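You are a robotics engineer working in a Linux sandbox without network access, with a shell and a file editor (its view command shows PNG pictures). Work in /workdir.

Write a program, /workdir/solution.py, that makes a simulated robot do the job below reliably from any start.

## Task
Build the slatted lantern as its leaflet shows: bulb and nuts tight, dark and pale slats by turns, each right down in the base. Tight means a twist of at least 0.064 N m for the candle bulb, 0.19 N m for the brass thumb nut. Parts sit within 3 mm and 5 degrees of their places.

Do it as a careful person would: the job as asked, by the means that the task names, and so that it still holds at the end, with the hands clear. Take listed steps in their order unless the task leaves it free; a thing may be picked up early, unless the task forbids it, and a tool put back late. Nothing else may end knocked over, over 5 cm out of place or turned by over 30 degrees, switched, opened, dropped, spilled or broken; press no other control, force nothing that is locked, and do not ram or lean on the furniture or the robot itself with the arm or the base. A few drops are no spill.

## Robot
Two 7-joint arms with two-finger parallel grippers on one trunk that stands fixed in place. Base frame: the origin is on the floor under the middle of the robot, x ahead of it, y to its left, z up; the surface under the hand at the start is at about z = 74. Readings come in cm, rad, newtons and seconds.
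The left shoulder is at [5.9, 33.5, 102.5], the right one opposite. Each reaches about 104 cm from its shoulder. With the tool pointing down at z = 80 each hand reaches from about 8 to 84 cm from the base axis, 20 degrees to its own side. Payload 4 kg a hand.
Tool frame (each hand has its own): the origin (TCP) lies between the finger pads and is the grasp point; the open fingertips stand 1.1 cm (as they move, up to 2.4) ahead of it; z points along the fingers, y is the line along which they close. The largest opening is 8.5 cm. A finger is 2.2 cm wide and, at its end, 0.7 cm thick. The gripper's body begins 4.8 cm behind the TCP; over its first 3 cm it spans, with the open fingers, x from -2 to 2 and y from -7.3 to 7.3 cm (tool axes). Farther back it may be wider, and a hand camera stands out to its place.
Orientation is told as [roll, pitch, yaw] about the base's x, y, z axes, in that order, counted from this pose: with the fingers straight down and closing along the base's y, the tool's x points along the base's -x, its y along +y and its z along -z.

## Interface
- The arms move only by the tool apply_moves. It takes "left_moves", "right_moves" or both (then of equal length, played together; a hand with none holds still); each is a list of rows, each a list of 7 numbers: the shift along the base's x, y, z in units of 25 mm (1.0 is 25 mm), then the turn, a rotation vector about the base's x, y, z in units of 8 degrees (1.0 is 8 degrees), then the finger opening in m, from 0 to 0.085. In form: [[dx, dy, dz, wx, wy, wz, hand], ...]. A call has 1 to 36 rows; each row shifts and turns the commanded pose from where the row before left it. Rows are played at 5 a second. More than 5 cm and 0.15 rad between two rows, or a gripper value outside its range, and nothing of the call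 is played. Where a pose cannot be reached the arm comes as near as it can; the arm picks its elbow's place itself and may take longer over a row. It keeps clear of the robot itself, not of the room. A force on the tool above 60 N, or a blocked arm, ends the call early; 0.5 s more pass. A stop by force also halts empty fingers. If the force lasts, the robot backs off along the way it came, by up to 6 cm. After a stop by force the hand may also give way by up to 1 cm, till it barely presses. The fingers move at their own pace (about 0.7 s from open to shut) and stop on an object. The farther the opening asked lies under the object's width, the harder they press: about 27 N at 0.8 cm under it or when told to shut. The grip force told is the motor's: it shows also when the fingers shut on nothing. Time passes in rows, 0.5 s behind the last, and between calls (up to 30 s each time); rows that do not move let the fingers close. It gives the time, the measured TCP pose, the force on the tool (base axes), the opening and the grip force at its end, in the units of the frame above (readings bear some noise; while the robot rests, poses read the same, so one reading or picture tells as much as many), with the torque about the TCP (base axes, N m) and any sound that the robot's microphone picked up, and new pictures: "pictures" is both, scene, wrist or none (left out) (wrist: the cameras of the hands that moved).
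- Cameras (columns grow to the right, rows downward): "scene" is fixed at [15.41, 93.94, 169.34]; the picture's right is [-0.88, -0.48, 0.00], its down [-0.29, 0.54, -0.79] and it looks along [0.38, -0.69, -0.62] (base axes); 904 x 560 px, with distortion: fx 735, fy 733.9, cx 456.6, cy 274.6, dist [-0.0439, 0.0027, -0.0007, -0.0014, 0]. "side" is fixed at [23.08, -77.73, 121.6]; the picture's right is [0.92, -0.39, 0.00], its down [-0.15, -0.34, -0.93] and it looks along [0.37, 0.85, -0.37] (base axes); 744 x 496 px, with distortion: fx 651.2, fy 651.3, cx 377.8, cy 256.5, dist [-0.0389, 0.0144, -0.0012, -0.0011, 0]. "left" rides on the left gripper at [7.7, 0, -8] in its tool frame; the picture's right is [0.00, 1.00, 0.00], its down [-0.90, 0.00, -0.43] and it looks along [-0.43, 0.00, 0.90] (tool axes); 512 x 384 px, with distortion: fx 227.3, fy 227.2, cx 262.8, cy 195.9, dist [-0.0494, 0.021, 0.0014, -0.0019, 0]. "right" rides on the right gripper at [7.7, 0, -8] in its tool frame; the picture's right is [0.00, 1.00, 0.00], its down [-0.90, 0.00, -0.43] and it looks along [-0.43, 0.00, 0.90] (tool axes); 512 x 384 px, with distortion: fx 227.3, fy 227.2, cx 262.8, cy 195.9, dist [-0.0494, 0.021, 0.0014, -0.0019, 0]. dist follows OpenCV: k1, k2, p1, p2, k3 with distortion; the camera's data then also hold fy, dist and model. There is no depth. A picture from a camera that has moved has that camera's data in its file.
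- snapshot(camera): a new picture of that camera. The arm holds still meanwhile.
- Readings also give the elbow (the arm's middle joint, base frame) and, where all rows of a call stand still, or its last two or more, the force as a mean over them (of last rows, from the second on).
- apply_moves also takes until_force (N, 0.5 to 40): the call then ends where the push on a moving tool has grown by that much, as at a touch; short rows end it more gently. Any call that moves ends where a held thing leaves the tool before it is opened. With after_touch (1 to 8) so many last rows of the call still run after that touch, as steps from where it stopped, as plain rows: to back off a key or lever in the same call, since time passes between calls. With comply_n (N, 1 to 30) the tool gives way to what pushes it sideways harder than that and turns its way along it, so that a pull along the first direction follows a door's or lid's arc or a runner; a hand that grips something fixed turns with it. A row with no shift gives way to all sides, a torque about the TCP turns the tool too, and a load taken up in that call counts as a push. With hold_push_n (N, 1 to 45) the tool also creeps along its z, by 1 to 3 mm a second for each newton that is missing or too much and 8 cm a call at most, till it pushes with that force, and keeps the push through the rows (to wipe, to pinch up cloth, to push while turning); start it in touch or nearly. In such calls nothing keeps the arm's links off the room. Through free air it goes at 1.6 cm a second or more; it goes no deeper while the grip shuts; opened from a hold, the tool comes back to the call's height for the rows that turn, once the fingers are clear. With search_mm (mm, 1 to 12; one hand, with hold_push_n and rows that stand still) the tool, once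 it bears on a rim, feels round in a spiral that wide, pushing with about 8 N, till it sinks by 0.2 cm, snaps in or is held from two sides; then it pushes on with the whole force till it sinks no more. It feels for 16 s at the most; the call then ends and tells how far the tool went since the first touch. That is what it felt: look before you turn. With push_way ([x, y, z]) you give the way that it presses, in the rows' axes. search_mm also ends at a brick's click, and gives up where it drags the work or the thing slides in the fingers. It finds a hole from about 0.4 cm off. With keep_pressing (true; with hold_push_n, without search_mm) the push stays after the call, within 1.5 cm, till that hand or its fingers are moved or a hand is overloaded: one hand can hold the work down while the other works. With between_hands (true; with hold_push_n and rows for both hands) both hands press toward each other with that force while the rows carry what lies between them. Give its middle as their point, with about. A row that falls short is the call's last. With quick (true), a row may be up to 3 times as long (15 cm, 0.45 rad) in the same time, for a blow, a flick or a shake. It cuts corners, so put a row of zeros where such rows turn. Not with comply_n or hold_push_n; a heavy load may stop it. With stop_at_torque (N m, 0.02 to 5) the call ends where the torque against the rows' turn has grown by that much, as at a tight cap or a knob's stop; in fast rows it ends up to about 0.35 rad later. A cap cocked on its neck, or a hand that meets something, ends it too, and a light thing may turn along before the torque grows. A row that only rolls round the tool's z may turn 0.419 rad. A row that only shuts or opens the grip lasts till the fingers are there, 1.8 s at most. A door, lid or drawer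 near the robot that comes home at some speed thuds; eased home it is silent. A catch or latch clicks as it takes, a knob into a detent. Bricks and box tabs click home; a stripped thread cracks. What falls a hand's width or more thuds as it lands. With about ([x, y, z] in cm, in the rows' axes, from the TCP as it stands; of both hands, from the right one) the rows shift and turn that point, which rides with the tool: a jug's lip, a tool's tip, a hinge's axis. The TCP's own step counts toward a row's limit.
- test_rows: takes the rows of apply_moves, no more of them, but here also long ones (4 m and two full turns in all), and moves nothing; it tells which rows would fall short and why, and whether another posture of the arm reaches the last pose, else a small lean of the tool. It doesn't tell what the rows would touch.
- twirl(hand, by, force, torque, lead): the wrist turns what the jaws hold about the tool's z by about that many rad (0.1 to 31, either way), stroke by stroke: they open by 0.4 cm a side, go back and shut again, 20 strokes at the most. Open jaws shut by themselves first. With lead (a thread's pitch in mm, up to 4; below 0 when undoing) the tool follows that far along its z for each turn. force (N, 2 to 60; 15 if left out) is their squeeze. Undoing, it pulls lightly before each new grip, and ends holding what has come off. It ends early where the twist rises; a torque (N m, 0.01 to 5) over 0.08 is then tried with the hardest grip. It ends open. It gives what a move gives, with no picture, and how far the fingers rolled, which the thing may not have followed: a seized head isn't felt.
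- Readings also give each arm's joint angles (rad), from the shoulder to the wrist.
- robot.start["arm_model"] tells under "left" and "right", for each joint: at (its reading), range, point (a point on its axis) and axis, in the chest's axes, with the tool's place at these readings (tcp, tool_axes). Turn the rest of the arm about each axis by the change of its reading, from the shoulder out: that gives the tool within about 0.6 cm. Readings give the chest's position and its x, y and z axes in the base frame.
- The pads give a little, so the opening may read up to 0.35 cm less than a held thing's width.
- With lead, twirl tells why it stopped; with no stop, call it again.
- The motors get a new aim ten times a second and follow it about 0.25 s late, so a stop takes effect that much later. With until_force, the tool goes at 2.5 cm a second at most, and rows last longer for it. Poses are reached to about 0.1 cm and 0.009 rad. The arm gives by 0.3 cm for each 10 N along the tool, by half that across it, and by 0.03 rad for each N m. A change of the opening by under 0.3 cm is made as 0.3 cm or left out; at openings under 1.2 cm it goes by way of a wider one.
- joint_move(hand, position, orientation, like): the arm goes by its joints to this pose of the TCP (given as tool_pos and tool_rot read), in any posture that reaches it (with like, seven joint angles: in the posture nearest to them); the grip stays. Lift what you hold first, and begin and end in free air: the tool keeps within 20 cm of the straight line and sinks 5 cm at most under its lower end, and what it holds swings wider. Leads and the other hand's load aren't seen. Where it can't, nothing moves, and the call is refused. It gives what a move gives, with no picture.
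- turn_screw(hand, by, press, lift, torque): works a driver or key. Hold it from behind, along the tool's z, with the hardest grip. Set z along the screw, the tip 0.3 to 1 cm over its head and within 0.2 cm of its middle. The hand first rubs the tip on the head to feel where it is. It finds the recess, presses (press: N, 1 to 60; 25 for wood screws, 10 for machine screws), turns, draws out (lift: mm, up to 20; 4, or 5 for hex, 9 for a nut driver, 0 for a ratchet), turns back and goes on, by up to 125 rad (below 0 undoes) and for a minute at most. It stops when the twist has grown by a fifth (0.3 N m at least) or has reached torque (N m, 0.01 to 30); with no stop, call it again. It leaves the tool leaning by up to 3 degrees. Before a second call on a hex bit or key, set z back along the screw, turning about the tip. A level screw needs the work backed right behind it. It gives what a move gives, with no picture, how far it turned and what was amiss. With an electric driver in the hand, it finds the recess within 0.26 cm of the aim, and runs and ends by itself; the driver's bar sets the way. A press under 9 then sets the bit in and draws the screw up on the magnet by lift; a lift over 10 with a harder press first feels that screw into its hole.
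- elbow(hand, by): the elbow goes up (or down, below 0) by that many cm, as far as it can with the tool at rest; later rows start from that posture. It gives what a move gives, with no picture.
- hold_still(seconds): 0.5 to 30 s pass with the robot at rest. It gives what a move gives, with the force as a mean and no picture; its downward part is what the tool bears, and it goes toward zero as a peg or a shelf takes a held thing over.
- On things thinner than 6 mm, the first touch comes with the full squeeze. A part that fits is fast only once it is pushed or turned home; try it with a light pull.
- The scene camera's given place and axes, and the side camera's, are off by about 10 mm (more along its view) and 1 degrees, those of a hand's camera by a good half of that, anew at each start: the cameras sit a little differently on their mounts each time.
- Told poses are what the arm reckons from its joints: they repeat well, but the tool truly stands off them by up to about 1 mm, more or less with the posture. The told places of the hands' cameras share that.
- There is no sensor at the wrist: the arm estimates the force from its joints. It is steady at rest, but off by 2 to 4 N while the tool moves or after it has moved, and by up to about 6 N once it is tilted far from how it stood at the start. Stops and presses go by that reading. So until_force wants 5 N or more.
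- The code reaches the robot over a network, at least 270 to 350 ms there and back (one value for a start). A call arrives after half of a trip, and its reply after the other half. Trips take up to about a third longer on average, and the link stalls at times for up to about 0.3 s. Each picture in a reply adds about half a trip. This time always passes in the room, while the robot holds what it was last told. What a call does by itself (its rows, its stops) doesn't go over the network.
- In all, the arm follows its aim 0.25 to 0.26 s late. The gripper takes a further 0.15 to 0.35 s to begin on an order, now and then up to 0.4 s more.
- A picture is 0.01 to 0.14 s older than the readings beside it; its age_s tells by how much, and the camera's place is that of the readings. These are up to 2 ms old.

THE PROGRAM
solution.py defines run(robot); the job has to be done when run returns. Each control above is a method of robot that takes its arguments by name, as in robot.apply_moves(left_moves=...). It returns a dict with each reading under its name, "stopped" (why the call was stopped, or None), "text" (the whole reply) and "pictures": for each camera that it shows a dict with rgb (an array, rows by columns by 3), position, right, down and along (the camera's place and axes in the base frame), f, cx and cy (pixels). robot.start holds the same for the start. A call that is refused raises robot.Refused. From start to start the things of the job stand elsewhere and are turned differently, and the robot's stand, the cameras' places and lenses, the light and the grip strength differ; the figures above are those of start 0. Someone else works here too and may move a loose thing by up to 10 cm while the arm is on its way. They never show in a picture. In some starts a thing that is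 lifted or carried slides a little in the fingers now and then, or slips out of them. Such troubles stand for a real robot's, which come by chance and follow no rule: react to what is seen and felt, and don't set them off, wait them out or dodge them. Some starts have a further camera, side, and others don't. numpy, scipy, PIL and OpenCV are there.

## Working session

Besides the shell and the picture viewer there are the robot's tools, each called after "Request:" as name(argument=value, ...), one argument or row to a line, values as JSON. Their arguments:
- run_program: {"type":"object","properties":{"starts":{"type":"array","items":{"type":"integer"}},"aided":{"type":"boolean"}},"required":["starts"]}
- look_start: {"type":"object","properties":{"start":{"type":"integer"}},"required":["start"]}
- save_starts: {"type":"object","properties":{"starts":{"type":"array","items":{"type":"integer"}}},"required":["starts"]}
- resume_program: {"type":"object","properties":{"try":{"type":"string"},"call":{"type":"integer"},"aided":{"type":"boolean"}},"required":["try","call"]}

Start 0 reads:
time: 0.0
left_tool_pos: [48.34, 24.87, 101.55]
left_tool_rot: [0.0, 0.0, 0.002]
left_contact_force: [0.0, 0.0, 0.0]
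left_torque: [0.0, 0.0, 0.0]
left_opening: 8.51
left_finger_force: 0.1
left_joint angles: [-0.14, 0.36, -0.457, 1.559, 0.164, 1.262, 2.796]
left_elbow: [20.3, 35.6, 141.99]
right_tool_pos: [49.54, -22.44, 106.34]
right_tool_rot: [0.0, -0.002, -0.001]
right_contact_force: [0.0, 0.0, 0.0]
right_torque: [0.0, 0.0, 0.0]
right_opening: 8.51
right_finger_force: 0.1
right_joint angles: [-0.414, 0.546, -1.117, 1.374, 0.487, 1.513, 2.471]
right_elbow: [25.21, -42.4, 138.69]
chest position: [-0.01, 0.02, 102.49]
chest axes: [[1.0, 0.0, 0.0], [0.0, 1.0, 0.0], [0.0, 0.0, 1.0]]
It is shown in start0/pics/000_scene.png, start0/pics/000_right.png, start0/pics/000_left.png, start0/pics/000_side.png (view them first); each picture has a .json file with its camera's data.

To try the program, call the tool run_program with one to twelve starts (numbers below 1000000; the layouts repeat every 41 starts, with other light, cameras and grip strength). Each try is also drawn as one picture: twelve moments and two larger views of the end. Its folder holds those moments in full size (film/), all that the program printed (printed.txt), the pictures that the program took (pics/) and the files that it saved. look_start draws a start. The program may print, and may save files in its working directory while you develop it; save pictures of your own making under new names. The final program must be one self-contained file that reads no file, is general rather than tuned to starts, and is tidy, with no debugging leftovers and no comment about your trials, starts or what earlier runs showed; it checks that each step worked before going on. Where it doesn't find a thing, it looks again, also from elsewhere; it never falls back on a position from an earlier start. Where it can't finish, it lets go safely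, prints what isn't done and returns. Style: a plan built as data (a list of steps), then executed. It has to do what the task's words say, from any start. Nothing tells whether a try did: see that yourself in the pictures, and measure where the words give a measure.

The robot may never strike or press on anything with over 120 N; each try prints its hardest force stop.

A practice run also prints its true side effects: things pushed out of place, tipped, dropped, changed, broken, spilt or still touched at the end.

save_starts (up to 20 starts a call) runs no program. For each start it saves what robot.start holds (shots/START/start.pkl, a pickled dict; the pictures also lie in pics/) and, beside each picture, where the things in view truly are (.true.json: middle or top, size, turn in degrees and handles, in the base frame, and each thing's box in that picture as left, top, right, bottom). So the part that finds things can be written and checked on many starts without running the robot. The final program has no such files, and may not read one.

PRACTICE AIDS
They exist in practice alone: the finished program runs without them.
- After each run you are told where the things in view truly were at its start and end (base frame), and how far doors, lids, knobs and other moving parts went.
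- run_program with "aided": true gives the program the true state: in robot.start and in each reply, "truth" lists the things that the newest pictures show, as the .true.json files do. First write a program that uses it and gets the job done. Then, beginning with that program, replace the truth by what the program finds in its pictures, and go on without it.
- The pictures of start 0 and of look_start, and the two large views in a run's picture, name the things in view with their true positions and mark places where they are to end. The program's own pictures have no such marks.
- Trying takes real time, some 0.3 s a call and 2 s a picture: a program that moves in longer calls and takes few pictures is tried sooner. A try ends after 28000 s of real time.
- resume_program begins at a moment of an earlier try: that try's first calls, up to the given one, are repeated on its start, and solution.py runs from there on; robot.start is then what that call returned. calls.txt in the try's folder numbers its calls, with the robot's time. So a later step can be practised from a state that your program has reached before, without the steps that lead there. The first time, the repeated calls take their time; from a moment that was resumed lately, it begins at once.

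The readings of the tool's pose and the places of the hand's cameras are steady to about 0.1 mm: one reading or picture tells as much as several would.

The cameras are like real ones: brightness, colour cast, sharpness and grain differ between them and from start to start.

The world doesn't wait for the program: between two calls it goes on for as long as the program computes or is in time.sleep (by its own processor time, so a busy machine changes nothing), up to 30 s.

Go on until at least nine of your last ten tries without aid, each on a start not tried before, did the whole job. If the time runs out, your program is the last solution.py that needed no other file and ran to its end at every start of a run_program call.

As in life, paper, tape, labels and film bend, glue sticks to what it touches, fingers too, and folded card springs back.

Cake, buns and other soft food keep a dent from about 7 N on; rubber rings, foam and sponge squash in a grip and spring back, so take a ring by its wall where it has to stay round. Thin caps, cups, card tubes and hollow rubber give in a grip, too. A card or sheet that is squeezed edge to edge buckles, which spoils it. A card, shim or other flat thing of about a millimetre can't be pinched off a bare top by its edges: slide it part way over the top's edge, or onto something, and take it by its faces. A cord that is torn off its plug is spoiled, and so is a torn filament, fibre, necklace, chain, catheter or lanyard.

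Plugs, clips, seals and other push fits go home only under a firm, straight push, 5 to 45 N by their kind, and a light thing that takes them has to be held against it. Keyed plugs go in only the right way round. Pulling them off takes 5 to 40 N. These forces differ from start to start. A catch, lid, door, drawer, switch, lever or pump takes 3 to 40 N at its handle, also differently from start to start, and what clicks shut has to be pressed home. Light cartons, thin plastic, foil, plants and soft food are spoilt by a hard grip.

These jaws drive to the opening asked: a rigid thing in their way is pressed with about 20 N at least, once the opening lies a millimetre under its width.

```bash
cd /workdir; ls -laR . | head -50; for f in start0/pics/*.json; do echo $f; cat $f; echo; done; nproc; free -g; python3 -V
```

```text
.:
total 16
drwxr-xr-x  4 agent agent 4096 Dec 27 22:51 .
drwxr-xr-x 22 root  root  4096 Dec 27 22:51 ..
drwxr-xr-x  2 agent agent 4096 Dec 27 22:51 pics
drwxr-xr-x  3 agent agent 4096 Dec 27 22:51 start0

./pics:
total 8
drwxr-xr-x 2 agent agent 4096 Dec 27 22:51 .
drwxr-xr-x 4 agent agent 4096 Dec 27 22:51 ..

./start0:
total 12
drwxr-xr-x 3 agent agent 4096 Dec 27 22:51 .
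drwxr-xr-x 4 agent agent 4096 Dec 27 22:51 ..
drwxr-xr-x 2 agent agent 4096 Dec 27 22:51 pics

./start0/pics:
total 1868
drwxr-xr-x 2 agent agent   4096 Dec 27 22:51 .
drwxr-xr-x 3 agent agent   4096 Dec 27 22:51 ..
-rw-r--r-- 1 agent agent    269 Jan  1  1970 000_left.json
-rw-r--r-- 1 agent agent 264414 Jan  1  1970 000_left.png
-rw-r--r-- 1 agent agent    272 Jan  1  1970 000_right.json
-rw-r--r-- 1 agent agent 264756 Jan  1  1970 000_right.png
-rw-r--r-- 1 agent agent    277 Jan  1  1970 000_scene.json
-rw-r--r-- 1 agent agent 797496 Jan  1  1970 000_scene.png
-rw-r--r-- 1 agent agent    274 Jan  1  1970 000_side.json
-rw-r--r-- 1 agent agent 556313 Jan  1  1970 000_side.png
start0/pics/000_left.json
{"position": [40.64, 24.91, 109.63], "right": [0.0, 1.0, -0.0002], "down": [0.9026, 0.0001, 0.4306], "along": [0.4306, -0.0002, -0.9026], "f": 227.3, "cx": 262.8, "cy": 195.9, "fy": 227.2, "dist": [-0.0494, 0.021, 0.0014, -0.0019, 0], "model": "radial", "age_s": 0.031}
start0/pics/000_right.json
{"position": [41.84, -22.35, 114.37], "right": [0.0024, 1.0, 0.0012], "down": [0.9021, -0.0027, 0.4316], "along": [0.4316, 0.0001, -0.9021], "f": 227.3, "cx": 262.8, "cy": 195.9, "fy": 227.2, "dist": [-0.0494, 0.021, 0.0014, -0.0019, 0], "model": "radial", "age_s": 0.047}
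start0/pics/000_scene.json
{"position": [15.41, 93.94, 169.34], "right": [-0.8787, -0.4775, 0.0], "down": [-0.2937, 0.5406, -0.7883], "along": [0.3764, -0.6927, -0.6152], "f": 735.0, "cx": 456.6, "cy": 274.6, "fy": 733.9, "dist": [-0.0439, 0.0027, -0.0007, -0.0014, 0], "model": "radial", "age_s": 0.037}
start0/pics/000_side.json
{"position": [23.08, -77.73, 121.6], "right": [0.919, -0.3942, 0.0], "down": [-0.146, -0.3405, -0.9288], "along": [0.3662, 0.8536, -0.3705], "f": 651.2, "cx": 377.8, "cy": 256.5, "fy": 651.3, "dist": [-0.0389, 0.0144, -0.0012, -0.0011, 0], "model": "radial", "age_s": 0.025}
2
               total        used        free      shared  buff/cache   available
Mem:               3           0           3           0           0           3
Swap:              0           0           0
Python 3.13.15
```

View /workdir/start0/pics/000_scene.png

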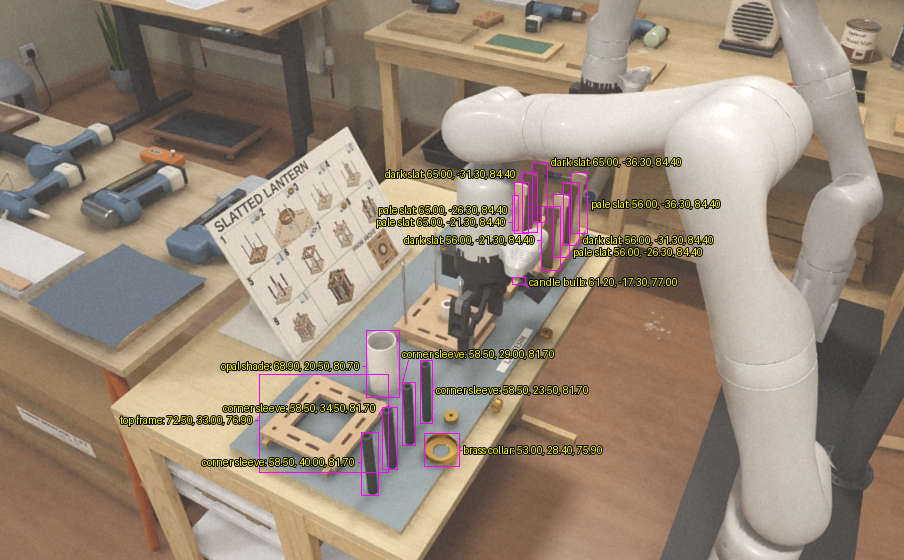

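View /workdir/start0/pics/000_right.png

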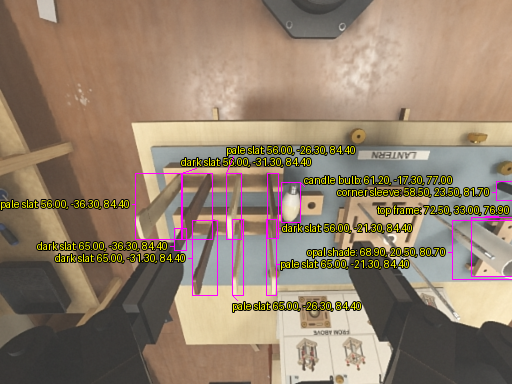

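View /workdir/start0/pics/000_left.png

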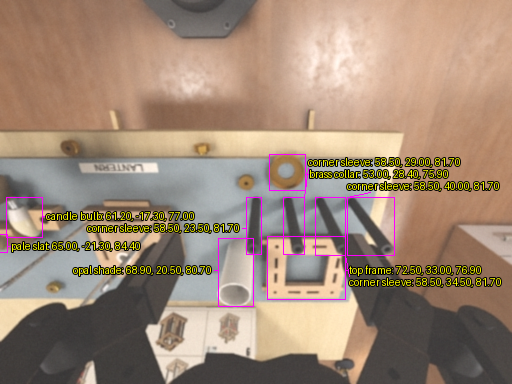

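View /workdir/start0/pics/000_side.png

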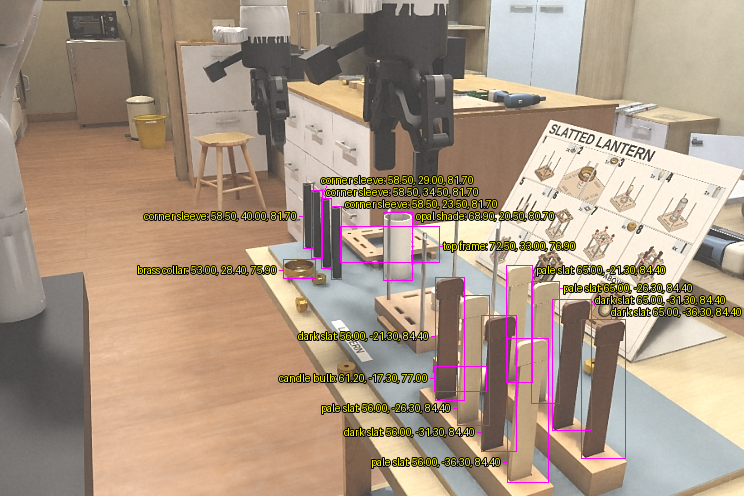

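Request:
save_starts(
  starts=[0,1,2,3,4,5,6,7,8,9,10,11,12,13,14,15,16,17,18,19],
)

```text
shots/0: start.pkl, pics/000_scene.true.json, pics/000_right.true.json, pics/000_left.true.json, pics/000_side.true.json
shots/1: start.pkl, pics/000_scene.true.json, pics/000_right.true.json, pics/000_left.true.json, pics/000_side.true.json
shots/2: start.pkl, pics/000_scene.true.json, pics/000_right.true.json, pics/000_left.true.json, pics/000_side.true.json
shots/3: start.pkl, pics/000_scene.true.json, pics/000_right.true.json, pics/000_left.true.json, pics/000_side.true.json
shots/4: start.pkl, pics/000_scene.true.json, pics/000_right.true.json, pics/000_left.true.json, pics/000_side.true.json
shots/5: start.pkl, pics/000_scene.true.json, pics/000_right.true.json, pics/000_left.true.json, pics/000_side.true.json
shots/6: start.pkl, pics/000_scene.true.json, pics/000_right.true.json, pics/000_left.true.json, pics/000_side.true.json
shots/7: start.pkl, pics/000_scene.true.json, pics/000_right.true.json, pics/000_left.true.json, pics/000_side.true.json
shots/8: start.pkl, pics/000_scene.true.json, pics/000_right.true.json, pics/000_left.true.json, pics/000_side.true.json
shots/9: start.pkl, pics/000_scene.true.json, pics/000_right.true.json, pics/000_left.true.json, pics/000_side.true.json
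shots/10: start.pkl, pics/000_scene.true.json, pics/000_right.true.json, pics/000_left.true.json, pics/000_side.true.json
shots/11: start.pkl, pics/000_scene.true.json, pics/000_right.true.json, pics/000_left.true.json, pics/000_side.true.json
shots/12: start.pkl, pics/000_scene.true.json, pics/000_right.true.json, pics/000_left.true.json, pics/000_side.true.json
shots/13: start.pkl, pics/000_scene.true.json, pics/000_right.true.json, pics/000_left.true.json, pics/000_side.true.json
shots/14: start.pkl, pics/000_scene.true.json, pics/000_right.true.json, pics/000_left.true.json, pics/000_side.true.json
shots/15: start.pkl, pics/000_scene.true.json, pics/000_right.true.json, pics/000_left.true.json, pics/000_side.true.json
shots/16: start.pkl, pics/000_scene.true.json, pics/000_right.true.json, pics/000_left.true.json, pics/000_side.true.json
shots/17: start.pkl, pics/000_scene.true.json, pics/000_right.true.json, pics/000_left.true.json, pics/000_side.true.json
shots/18: start.pkl, pics/000_scene.true.json, pics/000_right.true.json, pics/000_left.true.json, pics/000_side.true.json
shots/19: start.pkl, pics/000_scene.true.json, pics/000_right.true.json, pics/000_left.true.json, pics/000_side.true.json
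```

```bash
cd /workdir; ls -R shots/0; cat shots/0/pics/000_scene.true.json; echo; python3 -c "
import pickle
s=pickle.load(open('shots/0/start.pkl','rb'))
for k,v in s.items():
    if k=='pictures':
        for c,p in v.items(): print(c,{kk:(vv if kk!='rgb' else vv.shape) for kk,vv in p.items()})
    else: print(k,repr(v))
"
```

```text
shots/0:
pics
start.pkl

shots/0/pics:
000_left.json
000_left.png
000_left.true.json
000_right.json
000_right.png
000_right.true.json
000_scene.json
000_scene.png
000_scene.true.json
000_side.json
000_side.png
000_side.true.json
{"time_s": 0.0, "things": [{"name": "brass collar", "centre": [53.0, 28.4, 75.9], "size": [5.7, 5.7, 1.4], "yaw": -81.0, "tilt": 0, "foot_top_z": [75.2, 76.6], "box": [424, 433, 459, 466]}, {"name": "opal shade", "centre": [68.9, 20.5, 80.7], "size": [5.0, 5.0, 11.0], "yaw": -166.0, "tilt": 0, "foot_top_z": [75.2, 86.2], "box": [366, 330, 399, 397]}, {"name": "top frame", "centre": [72.5, 33.0, 76.9], "size": [15.0, 15.0, 1.0], "yaw": -90.0, "tilt": 0, "foot_top_z": [76.4, 77.4], "box": [259, 374, 388, 472]}, {"name": "corner sleeve", "centre": [58.5, 40.0, 81.7], "size": [1.6, 1.6, 13.0], "yaw": -90.0, "tilt": 0, "foot_top_z": [75.2, 88.2], "box": [361, 432, 378, 495]}, {"name": "corner sleeve", "centre": [58.5, 34.5, 81.7], "size": [1.6, 1.6, 13.0], "yaw": -90.0, "tilt": 0, "foot_top_z": [75.2, 88.2], "box": [382, 407, 397, 469]}, {"name": "corner sleeve", "centre": [58.5, 29.0, 81.7], "size": [1.6, 1.6, 13.0], "yaw": -90.0, "tilt": 0, "foot_top_z": [75.2, 88.2], "box": [402, 382, 415, 445]}, {"name": "corner sleeve", "centre": [58.5, 23.5, 81.7], "size": [1.6, 1.6, 13.0], "yaw": -90.0, "tilt": 0, "foot_top_z": [75.2, 88.2], "box": [420, 360, 432, 423]}, {"name": "dark slat", "centre": [56.0, -21.3, 84.4], "size":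 [3.2, 0.5, 17.7], "yaw": 0.0, "tilt": 1, "foot_top_z": [75.6, 93.3], "box": [541, 206, 560, 270]}, {"name": "pale slat", "centre": [65.0, -26.3, 84.4], "size": [3.2, 0.5, 17.7], "yaw": 0.0, "tilt": 1, "foot_top_z": [75.6, 93.3], "box": [514, 182, 528, 233]}, {"name": "dark slat", "centre": [56.0, -31.3, 84.4], "size": [3.2, 0.5, 17.7], "yaw": 0.0, "tilt": 1, "foot_top_z": [75.6, 93.3], "box": [563, 182, 579, 245]}, {"name": "pale slat", "centre": [56.0, -26.3, 84.4], "size": [3.2, 0.5, 17.7], "yaw": 0.0, "tilt": 1, "foot_top_z": [75.6, 93.3], "box": [553, 194, 569, 257]}, {"name": "dark slat", "centre": [65.0, -36.3, 84.4], "size": [3.2, 0.5, 17.7], "yaw": 0.0, "tilt": 1, "foot_top_z": [75.6, 93.3], "box": [532, 162, 547, 222]}, {"name": "pale slat", "centre": [65.0, -21.3, 84.4], "size": [3.2, 0.5, 17.7], "yaw": 0.0, "tilt": 1, "foot_top_z": [75.6, 93.3], "box": [512, 195, 518, 230]}, {"name": "dark slat", "centre": [65.0, -31.3, 84.4], "size": [3.2, 0.5, 17.7], "yaw": 0.0, "tilt": 1, "foot_top_z": [75.6, 93.3], "box": [522, 172, 537, 232]}, {"name": "pale slat", "centre": [56.0, -36.3, 84.4], "size": [3.2, 0.5, 17.7], "yaw": 0.0, "tilt": 1, "foot_top_z": [75.6, 93.3], "box": [571, 172, 587, 233]}, {"name": "candle bulb", "centre": [61.2, -17.3, 77.0], "size": [3.5, 3.5, 8.6], "yaw": -4.0, "tilt": 98, "foot_top_z": [74.6, 79.3], "box": [512, 277, 525, 284]}]}
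stopped None
text 'time: 0.0\nleft_tool_pos: [48.34, 24.87, 101.55]\nleft_tool_rot: [0.0, 0.0, 0.002]\nleft_contact_force: [0.0, 0.0, 0.0]\nleft_torque: [0.0, 0.0, 0.0]\nleft_opening: 8.51\nleft_finger_force: 0.1\nleft_joint angles: [-0.14, 0.36, -0.457, 1.559, 0.164, 1.262, 2.796]\nleft_elbow: [20.3, 35.6, 141.99]\nright_tool_pos: [49.54, -22.44, 106.34]\nright_tool_rot: [0.0, -0.002, -0.001]\nright_contact_force: [0.0, 0.0, 0.0]\nright_torque: [0.0, 0.0, 0.0]\nright_opening: 8.51\nright_finger_force: 0.1\nright_joint angles: [-0.414, 0.546, -1.117, 1.374, 0.487, 1.513, 2.471]\nright_elbow: [25.21, -42.4, 138.69]\nchest position: [-0.01, 0.02, 102.49]\nchest axes: [[1.0, 0.0, 0.0], [0.0, 1.0, 0.0], [0.0, 0.0, 1.0]]'
time 0.0
left_tool_pos [48.34, 24.87, 101.55]
left_tool_rot [0.0, 0.0, 0.002]
left_contact_force [0.0, 0.0, 0.0]
left_torque [0.0, 0.0, 0.0]
left_opening 8.51
left_finger_force 0.1
left_joint angles [-0.14, 0.36, -0.457, 1.559, 0.164, 1.262, 2.796]
left_elbow [20.3, 35.6, 141.99]
right_tool_pos [49.54, -22.44, 106.34]
right_tool_rot [0.0, -0.002, -0.001]
right_contact_force [0.0, 0.0, 0.0]
right_torque [0.0, 0.0, 0.0]
right_opening 8.51
right_finger_force 0.1
right_joint angles [-0.414, 0.546, -1.117, 1.374, 0.487, 1.513, 2.471]
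right_elbow [25.21, -42.4, 138.69]
chest position [-0.01, 0.02, 102.49]
chest axes [[1.0, 0.0, 0.0], [0.0, 1.0, 0.0], [0.0, 0.0, 1.0]]
scene {'position': array([ 15.41,  93.94, 169.34]), 'right': array([-0.8787, -0.4775,  0.    ]), 'down': array([-0.2937,  0.5406, -0.7883]), 'along': array([ 0.3764, -0.6927, -0.6152]), 'f': 735.0, 'cx': 456.6, 'cy': 274.6, 'fy': 733.9, 'dist': array([-0.0439,  0.0027, -0.0007, -0.0014,  0.    ]), 'model': 'radial', 'age_s': 0.037, 'rgb': (560, 904, 3)}
right {'position': array([ 41.84, -22.35, 114.37]), 'right': array([0.0024, 1.    , 0.0012]), 'down': array([ 0.9021, -0.0027,  0.4316]), 'along': array([ 4.316e-01,  1.000e-04, -9.021e-01]), 'f': 227.3, 'cx': 262.8, 'cy': 195.9, 'fy': 227.2, 'dist': array([-0.0494,  0.021 ,  0.0014, -0.0019,  0.    ]), 'model': 'radial', 'age_s': 0.047, 'rgb': (384, 512, 3)}
left {'position': array([ 40.64,  24.91, 109.63]), 'right': array([ 0.e+00,  1.e+00, -2.e-04]), 'down': array([9.026e-01, 1.000e-04, 4.306e-01]), 'along': array([ 4.306e-01, -2.000e-04, -9.026e-01]), 'f': 227.3, 'cx': 262.8, 'cy': 195.9, 'fy': 227.2, 'dist': array([-0.0494,  0.021 ,  0.0014, -0.0019,  0.    ]), 'model': 'radial', 'age_s': 0.031, 'rgb': (384, 512, 3)}
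side {'position': array([ 23.08, -77.73, 121.6 ]), 'right': array([ 0.919 , -0.3942,  0.    ]), 'down': array([-0.146 , -0.3405, -0.9288]), 'along': array([ 0.3662,  0.8536, -0.3705]), 'f': 651.2, 'cx': 377.8, 'cy': 256.5, 'fy': 651.3, 'dist': array([-0.0389,  0.0144, -0.0012, -0.0011,  0.    ]), 'model': 'radial', 'age_s': 0.025, 'rgb': (496, 744, 3)}
arm_model {'left': {'at': [-0.13875, 0.35971, -0.45797, 1.55806, 0.16424, 1.26135, 2.79672], 'range': [[-3.05433, 3.05433], [-2.19911, 2.19911], [-3.05433, 3.05433], [0.03491, 2.53073], [-3.05433, 3.05433], [-2.04204, 2.04204], [-3.05433, 3.05433]], 'point': [[6.0, 33.0, -12.84], [5.93, 33.53, 0.0], [13.17, 35.19, 19.69], [20.32, 35.61, 39.48], [38.84, 28.31, 33.25], [48.34, 24.9, 30.03], [48.34, 24.88, 13.29]], 'axis': [[0.0, 0.0, -1.0], [-0.1383, 0.9904, 0.0], [0.3486, 0.0487, 0.936], [0.2858, 0.9456, -0.1556], [0.897, -0.3211, -0.3037], [0.337, 0.9415, 0.0001], [0.0008, -0.0002, -1.0]], 'slides': [False, False, False, False, False, False, False], 'tcp': [48.35, 24.88, -0.92], 'tool_axes': [[-1.0, -0.0011, -0.0008], [-0.0011, 1.0, -0.0002], [0.0008, -0.0002, -1.0]]}, 'right': {'at': [-0.41347, 0.54611, -1.11701, 1.37357, 0.48677, 1.51337, 2.47208], 'range': [[-3.05433, 3.05433], [-2.19911, 2.19911], [-3.05433, 3.05433], [0.03491, 2.53073], [-3.05433, 3.05433], [-2.04204, 2.04204], [-3.05433, 3.05433]], 'point': [[6.0, -33.0, -12.84], [5.78, -33.49, 0.0], [15.53, -38.47, 17.98], [25.2, -42.4, 36.25], [41.2, -29.06, 35.39], [49.49, -22.49, 34.8], [49.51, -22.47, 18.05]], 'axis': [[0.0, 0.0, 1.0], [0.4018, 0.9157, 0.0], [-0.4756, 0.2087, -0.8546], [-0.5272, 0.7101, 0.4667], [-0.7837, -0.6186, 0.0558], [-0.6195, 0.785, -0.0003], [-0.0014, -0.0007, 1.0]], 'slides': [False, False, False, False, False, False, False], 'tcp': [49.53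, -22.46, 3.85], 'tool_axes': [[-1.0, 0.0013, -0.0014], [0.0013, 1.0, 0.0007], [0.0014, 0.0007, -1.0]]}}
```

Request:
save_starts(
  starts=[20,21,22,23,24,25,26,27,28,29,30,31,32,33,34,35,36,37,38,39],
)

```text
shots/20: start.pkl, pics/000_scene.true.json, pics/000_right.true.json, pics/000_left.true.json, pics/000_side.true.json
shots/21: start.pkl, pics/000_scene.true.json, pics/000_right.true.json, pics/000_left.true.json, pics/000_side.true.json
shots/22: start.pkl, pics/000_scene.true.json, pics/000_right.true.json, pics/000_left.true.json, pics/000_side.true.json
shots/23: start.pkl, pics/000_scene.true.json, pics/000_right.true.json, pics/000_left.true.json, pics/000_side.true.json
shots/24: start.pkl, pics/000_scene.true.json, pics/000_right.true.json, pics/000_left.true.json, pics/000_side.true.json
shots/25: start.pkl, pics/000_scene.true.json, pics/000_right.true.json, pics/000_left.true.json, pics/000_side.true.json
shots/26: start.pkl, pics/000_scene.true.json, pics/000_right.true.json, pics/000_left.true.json, pics/000_side.true.json
shots/27: start.pkl, pics/000_scene.true.json, pics/000_right.true.json, pics/000_left.true.json, pics/000_side.true.json
shots/28: start.pkl, pics/000_scene.true.json, pics/000_right.true.json, pics/000_left.true.json, pics/000_side.true.json
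shots/29: start.pkl, pics/000_scene.true.json, pics/000_right.true.json, pics/000_left.true.json, pics/000_side.true.json
shots/30: start.pkl, pics/000_scene.true.json, pics/000_right.true.json, pics/000_left.true.json, pics/000_side.true.json
shots/31: start.pkl, pics/000_scene.true.json, pics/000_right.true.json, pics/000_left.true.json, pics/000_side.true.json
shots/32: start.pkl, pics/000_scene.true.json, pics/000_right.true.json, pics/000_left.true.json, pics/000_side.true.json
shots/33: start.pkl, pics/000_scene.true.json, pics/000_right.true.json, pics/000_left.true.json, pics/000_side.true.json
shots/34: start.pkl, pics/000_scene.true.json, pics/000_right.true.json, pics/000_left.true.json, pics/000_side.true.json
shots/35: start.pkl, pics/000_scene.true.json, pics/000_right.true.json, pics/000_left.true.json, pics/000_side.true.json
shots/36: start.pkl, pics/000_scene.true.json, pics/000_right.true.json, pics/000_left.true.json, pics/000_side.true.json
shots/37: start.pkl, pics/000_scene.true.json, pics/000_right.true.json, pics/000_left.true.json, pics/000_side.true.json
shots/38: start.pkl, pics/000_scene.true.json, pics/000_right.true.json, pics/000_left.true.json, pics/000_side.true.json
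shots/39: start.pkl, pics/000_scene.true.json, pics/000_right.true.json, pics/000_left.true.json, pics/000_side.true.json
```

```bash
cd /workdir; mkdir -p v; python3 -c "
from PIL import Image
im=Image.open('shots/0/pics/000_scene.png'); print(im.size)
im.crop((190,110,420,370)).resize((1150,1300),Image.LANCZOS).save('v/a.png')
im=Image.open('shots/0/pics/000_side.png')
im.crop((230,100,744,496)).resize((1285,990),Image.LANCZOS).save('v/b.png')
"
python3 - <<'E'
import json,glob,pickle
for s in range(40):
    st=pickle.load(open(f'/workdir/shots/{s}/start.pkl','rb'))
    th={}
    for f in glob.glob(f'/workdir/shots/{s}/pics/*.true.json'):
        for t in json.load(open(f))['things']:
            th[(t['name'],tuple(t['centre']))]=t
    print(s,list(st['pictures']),st['left_tool_pos'],st['right_tool_pos'],len(th))
    if s<4:
        for k in sorted(th): 
            t=th[k]; print('   ',t['name'],t['centre'],t['size'],t['yaw'],t['tilt'],t['foot_top_z'],[kk for kk in t if kk not in('name','centre','size','yaw','tilt','foot_top_z','box')])
E
```

```text
(904, 560)
0 ['scene', 'right', 'left', 'side'] [48.34, 24.87, 101.55] [49.54, -22.44, 106.34] 16
    brass collar [53.0, 28.4, 75.9] [5.7, 5.7, 1.4] -81.0 0 [75.2, 76.6] []
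    candle bulb [61.2, -17.3, 77.0] [3.5, 3.5, 8.6] -4.0 98 [74.6, 79.3] []
    corner sleeve [58.5, 23.5, 81.7] [1.6, 1.6, 13.0] -90.0 0 [75.2, 88.2] []
    corner sleeve [58.5, 29.0, 81.7] [1.6, 1.6, 13.0] -90.0 0 [75.2, 88.2] []
    corner sleeve [58.5, 34.5, 81.7] [1.6, 1.6, 13.0] -90.0 0 [75.2, 88.2] []
    corner sleeve [58.5, 40.0, 81.7] [1.6, 1.6, 13.0] -90.0 0 [75.2, 88.2] []
    dark slat [56.0, -31.3, 84.4] [3.2, 0.5, 17.7] 0.0 1 [75.6, 93.3] []
    dark slat [56.0, -21.3, 84.4] [3.2, 0.5, 17.7] 0.0 1 [75.6, 93.3] []
    dark slat [65.0, -36.3, 84.4] [3.2, 0.5, 17.7] 0.0 1 [75.6, 93.3] []
    dark slat [65.0, -31.3, 84.4] [3.2, 0.5, 17.7] 0.0 1 [75.6, 93.3] []
    opal shade [68.9, 20.5, 80.7] [5.0, 5.0, 11.0] -166.0 0 [75.2, 86.2] []
    pale slat [56.0, -36.3, 84.4] [3.2, 0.5, 17.7] 0.0 1 [75.6, 93.3] []
    pale slat [56.0, -26.3, 84.4] [3.2, 0.5, 17.7] 0.0 1 [75.6, 93.3] []
    pale slat [65.0, -26.3, 84.4] [3.2, 0.5, 17.7] 0.0 1 [75.6, 93.3] []
    pale slat [65.0, -21.3, 84.4] [3.2, 0.5, 17.7] 0.0 1 [75.6, 93.3] []
    top frame [72.5, 33.0, 76.9] [15.0, 15.0, 1.0] -90.0 0 [76.4, 77.4] []
1 ['scene', 'right', 'left', 'side'] [48.24, 25.01, 107.8] [39.61, -66.17, 102.19] 16
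    brass collar [51.3, 28.5, 75.9] [5.7, 5.7, 1.4] 101.0 0 [75.2, 76.6] []
    candle bulb [64.4, -17.2, 77.0] [3.5, 3.5, 8.6] 17.0 98 [74.6, 79.3] []
    corner sleeve [58.5, 23.5, 81.7] [1.6, 1.6, 13.0] -90.0 0 [75.2, 88.2] []
    corner sleeve [58.5, 29.0, 81.7] [1.6, 1.6, 13.0] -90.0 0 [75.2, 88.2] []
    corner sleeve [58.5, 34.5, 81.7] [1.6, 1.6, 13.0] -90.0 0 [75.2, 88.2] []
    corner sleeve [58.5, 40.0, 81.7] [1.6, 1.6, 13.0] -90.0 0 [75.2, 88.2] []
    dark slat [56.0, -31.3, 84.4] [3.2, 0.5, 17.7] 0.0 1 [75.6, 93.3] []
    dark slat [56.0, -21.3, 84.4] [3.2, 0.5, 17.7] 0.0 1 [75.6, 93.3] []
    dark slat [65.0, -36.3, 84.4] [3.2, 0.5, 17.7] 0.0 1 [75.6, 93.3] []
    dark slat [65.0, -31.3, 84.4] [3.2, 0.5, 17.7] 0.0 1 [75.6, 93.3] []
    opal shade [65.5, 20.3, 80.7] [5.0, 5.0, 11.0] 101.0 0 [75.2, 86.2] []
    pale slat [56.0, -36.3, 84.4] [3.2, 0.5, 17.7] 0.0 1 [75.6, 93.3] []
    pale slat [56.0, -26.3, 84.4] [3.2, 0.5, 17.7] 0.0 1 [75.6, 93.3] []
    pale slat [65.0, -26.3, 84.4] [3.2, 0.5, 17.7] 0.0 1 [75.6, 93.3] []
    pale slat [65.0, -21.3, 84.4] [3.2, 0.5, 17.7] 0.0 1 [75.6, 93.3] []
    top frame [72.5, 33.0, 76.9] [15.0, 15.0, 1.0] -90.0 0 [76.4, 77.4] []
2 ['scene', 'right', 'left', 'side'] [48.21, 25.17, 108.08] [33.11, -54.87, 105.69] 16
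    brass collar [51.8, 38.6, 75.9] [5.7, 5.7, 1.4] 6.0 0 [75.2, 76.6] []
    candle bulb [65.7, -10.8, 77.0] [3.5, 3.5, 8.6] 173.0 98 [74.4, 79.6] []
    corner sleeve [58.5, 28.5, 81.7] [1.6, 1.6, 13.0] -90.0 0 [75.2, 88.2] []
    corner sleeve [58.5, 34.0, 81.7] [1.6, 1.6, 13.0] -90.0 0 [75.2, 88.2] []
    corner sleeve [58.5, 39.5, 81.7] [1.6, 1.6, 13.0] -90.0 0 [75.2, 88.2] []
    corner sleeve [58.5, 45.0, 81.7] [1.6, 1.6, 13.0] -90.0 0 [75.2, 88.2] []
    dark slat [56.0, -26.3, 84.4] [3.2, 0.5, 17.7] 0.0 1 [75.6, 93.3] []
    dark slat [56.0, -16.3, 84.4] [3.2, 0.5, 17.7] 0.0 1 [75.6, 93.3] []
    dark slat [65.0, -31.3, 84.4] [3.2, 0.5, 17.7] 0.0 1 [75.6, 93.3] []
    dark slat [65.0, -26.3, 84.4] [3.2, 0.5, 17.7] 0.0 1 [75.6, 93.3] []
    opal shade [58.3, 18.8, 80.7] [5.0, 5.0, 11.0] -147.0 0 [75.2, 86.2] []
    pale slat [56.0, -31.3, 84.4] [3.2, 0.5, 17.7] 0.0 1 [75.6, 93.3] []
    pale slat [56.0, -21.3, 84.4] [3.2, 0.5, 17.7] 0.0 1 [75.6, 93.3] []
    pale slat [65.0, -21.3, 84.4] [3.2, 0.5, 17.7] 0.0 1 [75.6, 93.3] []
    pale slat [65.0, -16.3, 84.4] [3.2, 0.5, 17.7] 0.0 1 [75.6, 93.3] []
    top frame [72.5, 38.0, 76.9] [15.0, 15.0, 1.0] -90.0 0 [76.4, 77.4] []
3 ['scene', 'right', 'left', 'side'] [44.39, 12.08, 105.71] [49.06, -23.41, 103.76] 16
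    brass collar [76.0, 17.0, 75.9] [5.7, 5.7, 1.4] -90.0 0 [75.2, 76.6] []
    candle bulb [66.2, -14.3, 77.0] [3.5, 3.5, 8.6] -62.0 98 [74.6, 79.3] []
    corner sleeve [58.5, 23.5, 81.7] [1.6, 1.6, 13.0] -90.0 0 [75.2, 88.2] []
    corner sleeve [58.5, 29.0, 81.7] [1.6, 1.6, 13.0] -90.0 0 [75.2, 88.2] []
    corner sleeve [58.5, 34.5, 81.7] [1.6, 1.6, 13.0] -90.0 0 [75.2, 88.2] []
    corner sleeve [58.5, 40.0, 81.7] [1.6, 1.6, 13.0] -90.0 0 [75.2, 88.2] []
    dark slat [56.0, -31.3, 84.4] [3.2, 0.5, 17.7] 0.0 1 [75.6, 93.3] []
    dark slat [56.0, -21.3, 84.4] [3.2, 0.5, 17.7] 0.0 1 [75.6, 93.3] []
    dark slat [65.0, -36.3, 84.4] [3.2, 0.5, 17.7] 0.0 1 [75.6, 93.3] []
    dark slat [65.0, -31.3, 84.4] [3.2, 0.5, 17.7] 0.0 1 [75.6, 93.3] []
    opal shade [66.5, 18.3, 80.7] [5.0, 5.0, 11.0] -47.0 0 [75.2, 86.2] []
    pale slat [56.0, -36.3, 84.4] [3.2, 0.5, 17.7] 0.0 1 [75.6, 93.3] []
    pale slat [56.0, -26.3, 84.4] [3.2, 0.5, 17.7] 0.0 1 [75.6, 93.3] []
    pale slat [65.0, -26.3, 84.4] [3.2, 0.5, 17.7] 0.0 1 [75.6, 93.3] []
    pale slat [65.0, -21.3, 84.4] [3.2, 0.5, 17.7] 0.0 1 [75.6, 93.3] []
    top frame [72.5, 33.0, 76.9] [15.0, 15.0, 1.0] -90.0 0 [76.4, 77.4] []
4 ['scene', 'right', 'left', 'side'] [51.84, 16.32, 101.71] [43.09, -16.09, 107.34] 16
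5 ['scene', 'right', 'left', 'side'] [45.98, 29.0, 109.44] [32.86, -55.11, 106.3] 16
6 ['scene', 'right', 'left', 'side'] [48.65, 24.29, 107.28] [48.34, -24.85, 102.97] 16
7 ['scene', 'right', 'left', 'side'] [51.29, 17.99, 101.67] [48.52, -24.7, 105.56] 16
8 ['scene', 'right', 'left', 'side'] [42.51, 17.49, 111.37] [49.93, -21.45, 105.1] 16
9 ['scene', 'right', 'left', 'side'] [43.13, 15.8, 107.37] [30.31, -57.92, 107.8] 16
10 ['scene', 'right', 'left', 'side'] [45.16, 8.62, 111.51] [42.95, -33.36, 106.82] 16
11 ['scene', 'right', 'left', 'side'] [49.89, 21.64, 101.55] [42.28, -18.08, 110.71] 16
12 ['scene', 'right', 'left', 'side'] [48.38, 24.73, 106.23] [42.08, -18.53, 109.21] 16
13 ['scene', 'right', 'left', 'side'] [46.43, 28.31, 108.9] [43.14, -15.83, 105.33] 16
14 ['scene', 'right', 'left', 'side'] [49.0, 23.38, 107.01] [42.21, -18.26, 110.6] 16
15 ['scene', 'right', 'left', 'side'] [48.87, 23.72, 103.25] [48.85, -23.81, 107.11] 16
16 ['scene', 'right', 'left', 'side'] [41.61, 19.53, 108.41] [41.34, -20.04, 107.41] 16
17 ['scene', 'right', 'left', 'side'] [49.84, 21.66, 104.18] [50.01, -21.22, 101.65] 16
18 ['scene', 'right', 'left', 'side'] [49.63, 22.1, 104.63] [30.33, -57.91, 106.43] 16
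19 ['scene', 'right', 'left', 'side'] [44.19, 12.76, 110.96] [48.85, -23.83, 102.26] 16
20 ['scene', 'right', 'left', 'side'] [49.35, 22.81, 104.31] [49.26, -23.1, 104.8] 16
21 ['scene', 'right', 'left', 'side'] [50.74, 19.31, 101.47] [50.57, -34.83, 102.88] 16
22 ['scene', 'right', 'left', 'side'] [46.87, 27.47, 107.21] [43.72, -14.32, 111.88] 16
23 ['scene', 'right', 'left', 'side'] [49.16, 23.1, 106.05] [48.95, -23.71, 106.12] 16
24 ['scene', 'right', 'left', 'side'] [40.14, 22.47, 109.77] [32.18, -56.04, 108.69] 16
25 ['scene', 'right', 'left', 'side'] [45.02, 9.57, 108.61] [48.58, -24.33, 103.7] 16
26 ['scene', 'right', 'left', 'side'] [49.45, 22.51, 102.04] [42.34, -18.02, 111.7] 16
27 ['scene', 'right', 'left', 'side'] [49.65, 22.08, 105.2] [30.5, -57.67, 107.29] 16
28 ['scene', 'right', 'left', 'side'] [42.36, 17.8, 110.15] [47.99, -25.5, 103.34] 16
29 ['scene', 'right', 'left', 'side'] [41.88, 18.88, 109.67] [31.89, -56.2, 107.04] 16
30 ['scene', 'right', 'left', 'side'] [43.37, 15.25, 109.86] [45.38, -29.98, 111.12] 16
31 ['scene', 'right', 'left', 'side'] [42.51, 17.4, 111.43] [32.09, -56.24, 105.99] 16
32 ['scene', 'right', 'left', 'side'] [50.18, 20.9, 104.78] [48.45, -24.73, 101.47] 16
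33 ['scene', 'right', 'left', 'side'] [45.34, 7.37, 109.7] [48.49, -39.83, 105.22] 16
34 ['scene', 'right', 'left', 'side'] [52.05, 15.51, 102.16] [43.26, -15.58, 105.3] 16
35 ['scene', 'right', 'left', 'side'] [45.32, 30.17, 109.27] [33.44, -54.43, 105.33] 16
36 ['scene', 'right', 'left', 'side'] [41.65, 19.29, 111.76] [47.99, -25.56, 101.6] 16
37 ['scene', 'right', 'left', 'side'] [50.79, 19.31, 100.97] [49.03, -23.5, 106.41] 16
38 ['scene', 'right', 'left', 'side'] [44.36, 12.07, 106.81] [47.05, -27.19, 106.57] 16
39 ['scene', 'right', 'left', 'side'] [53.98, 6.07, 109.75] [49.21, -38.9, 105.0] 16
```

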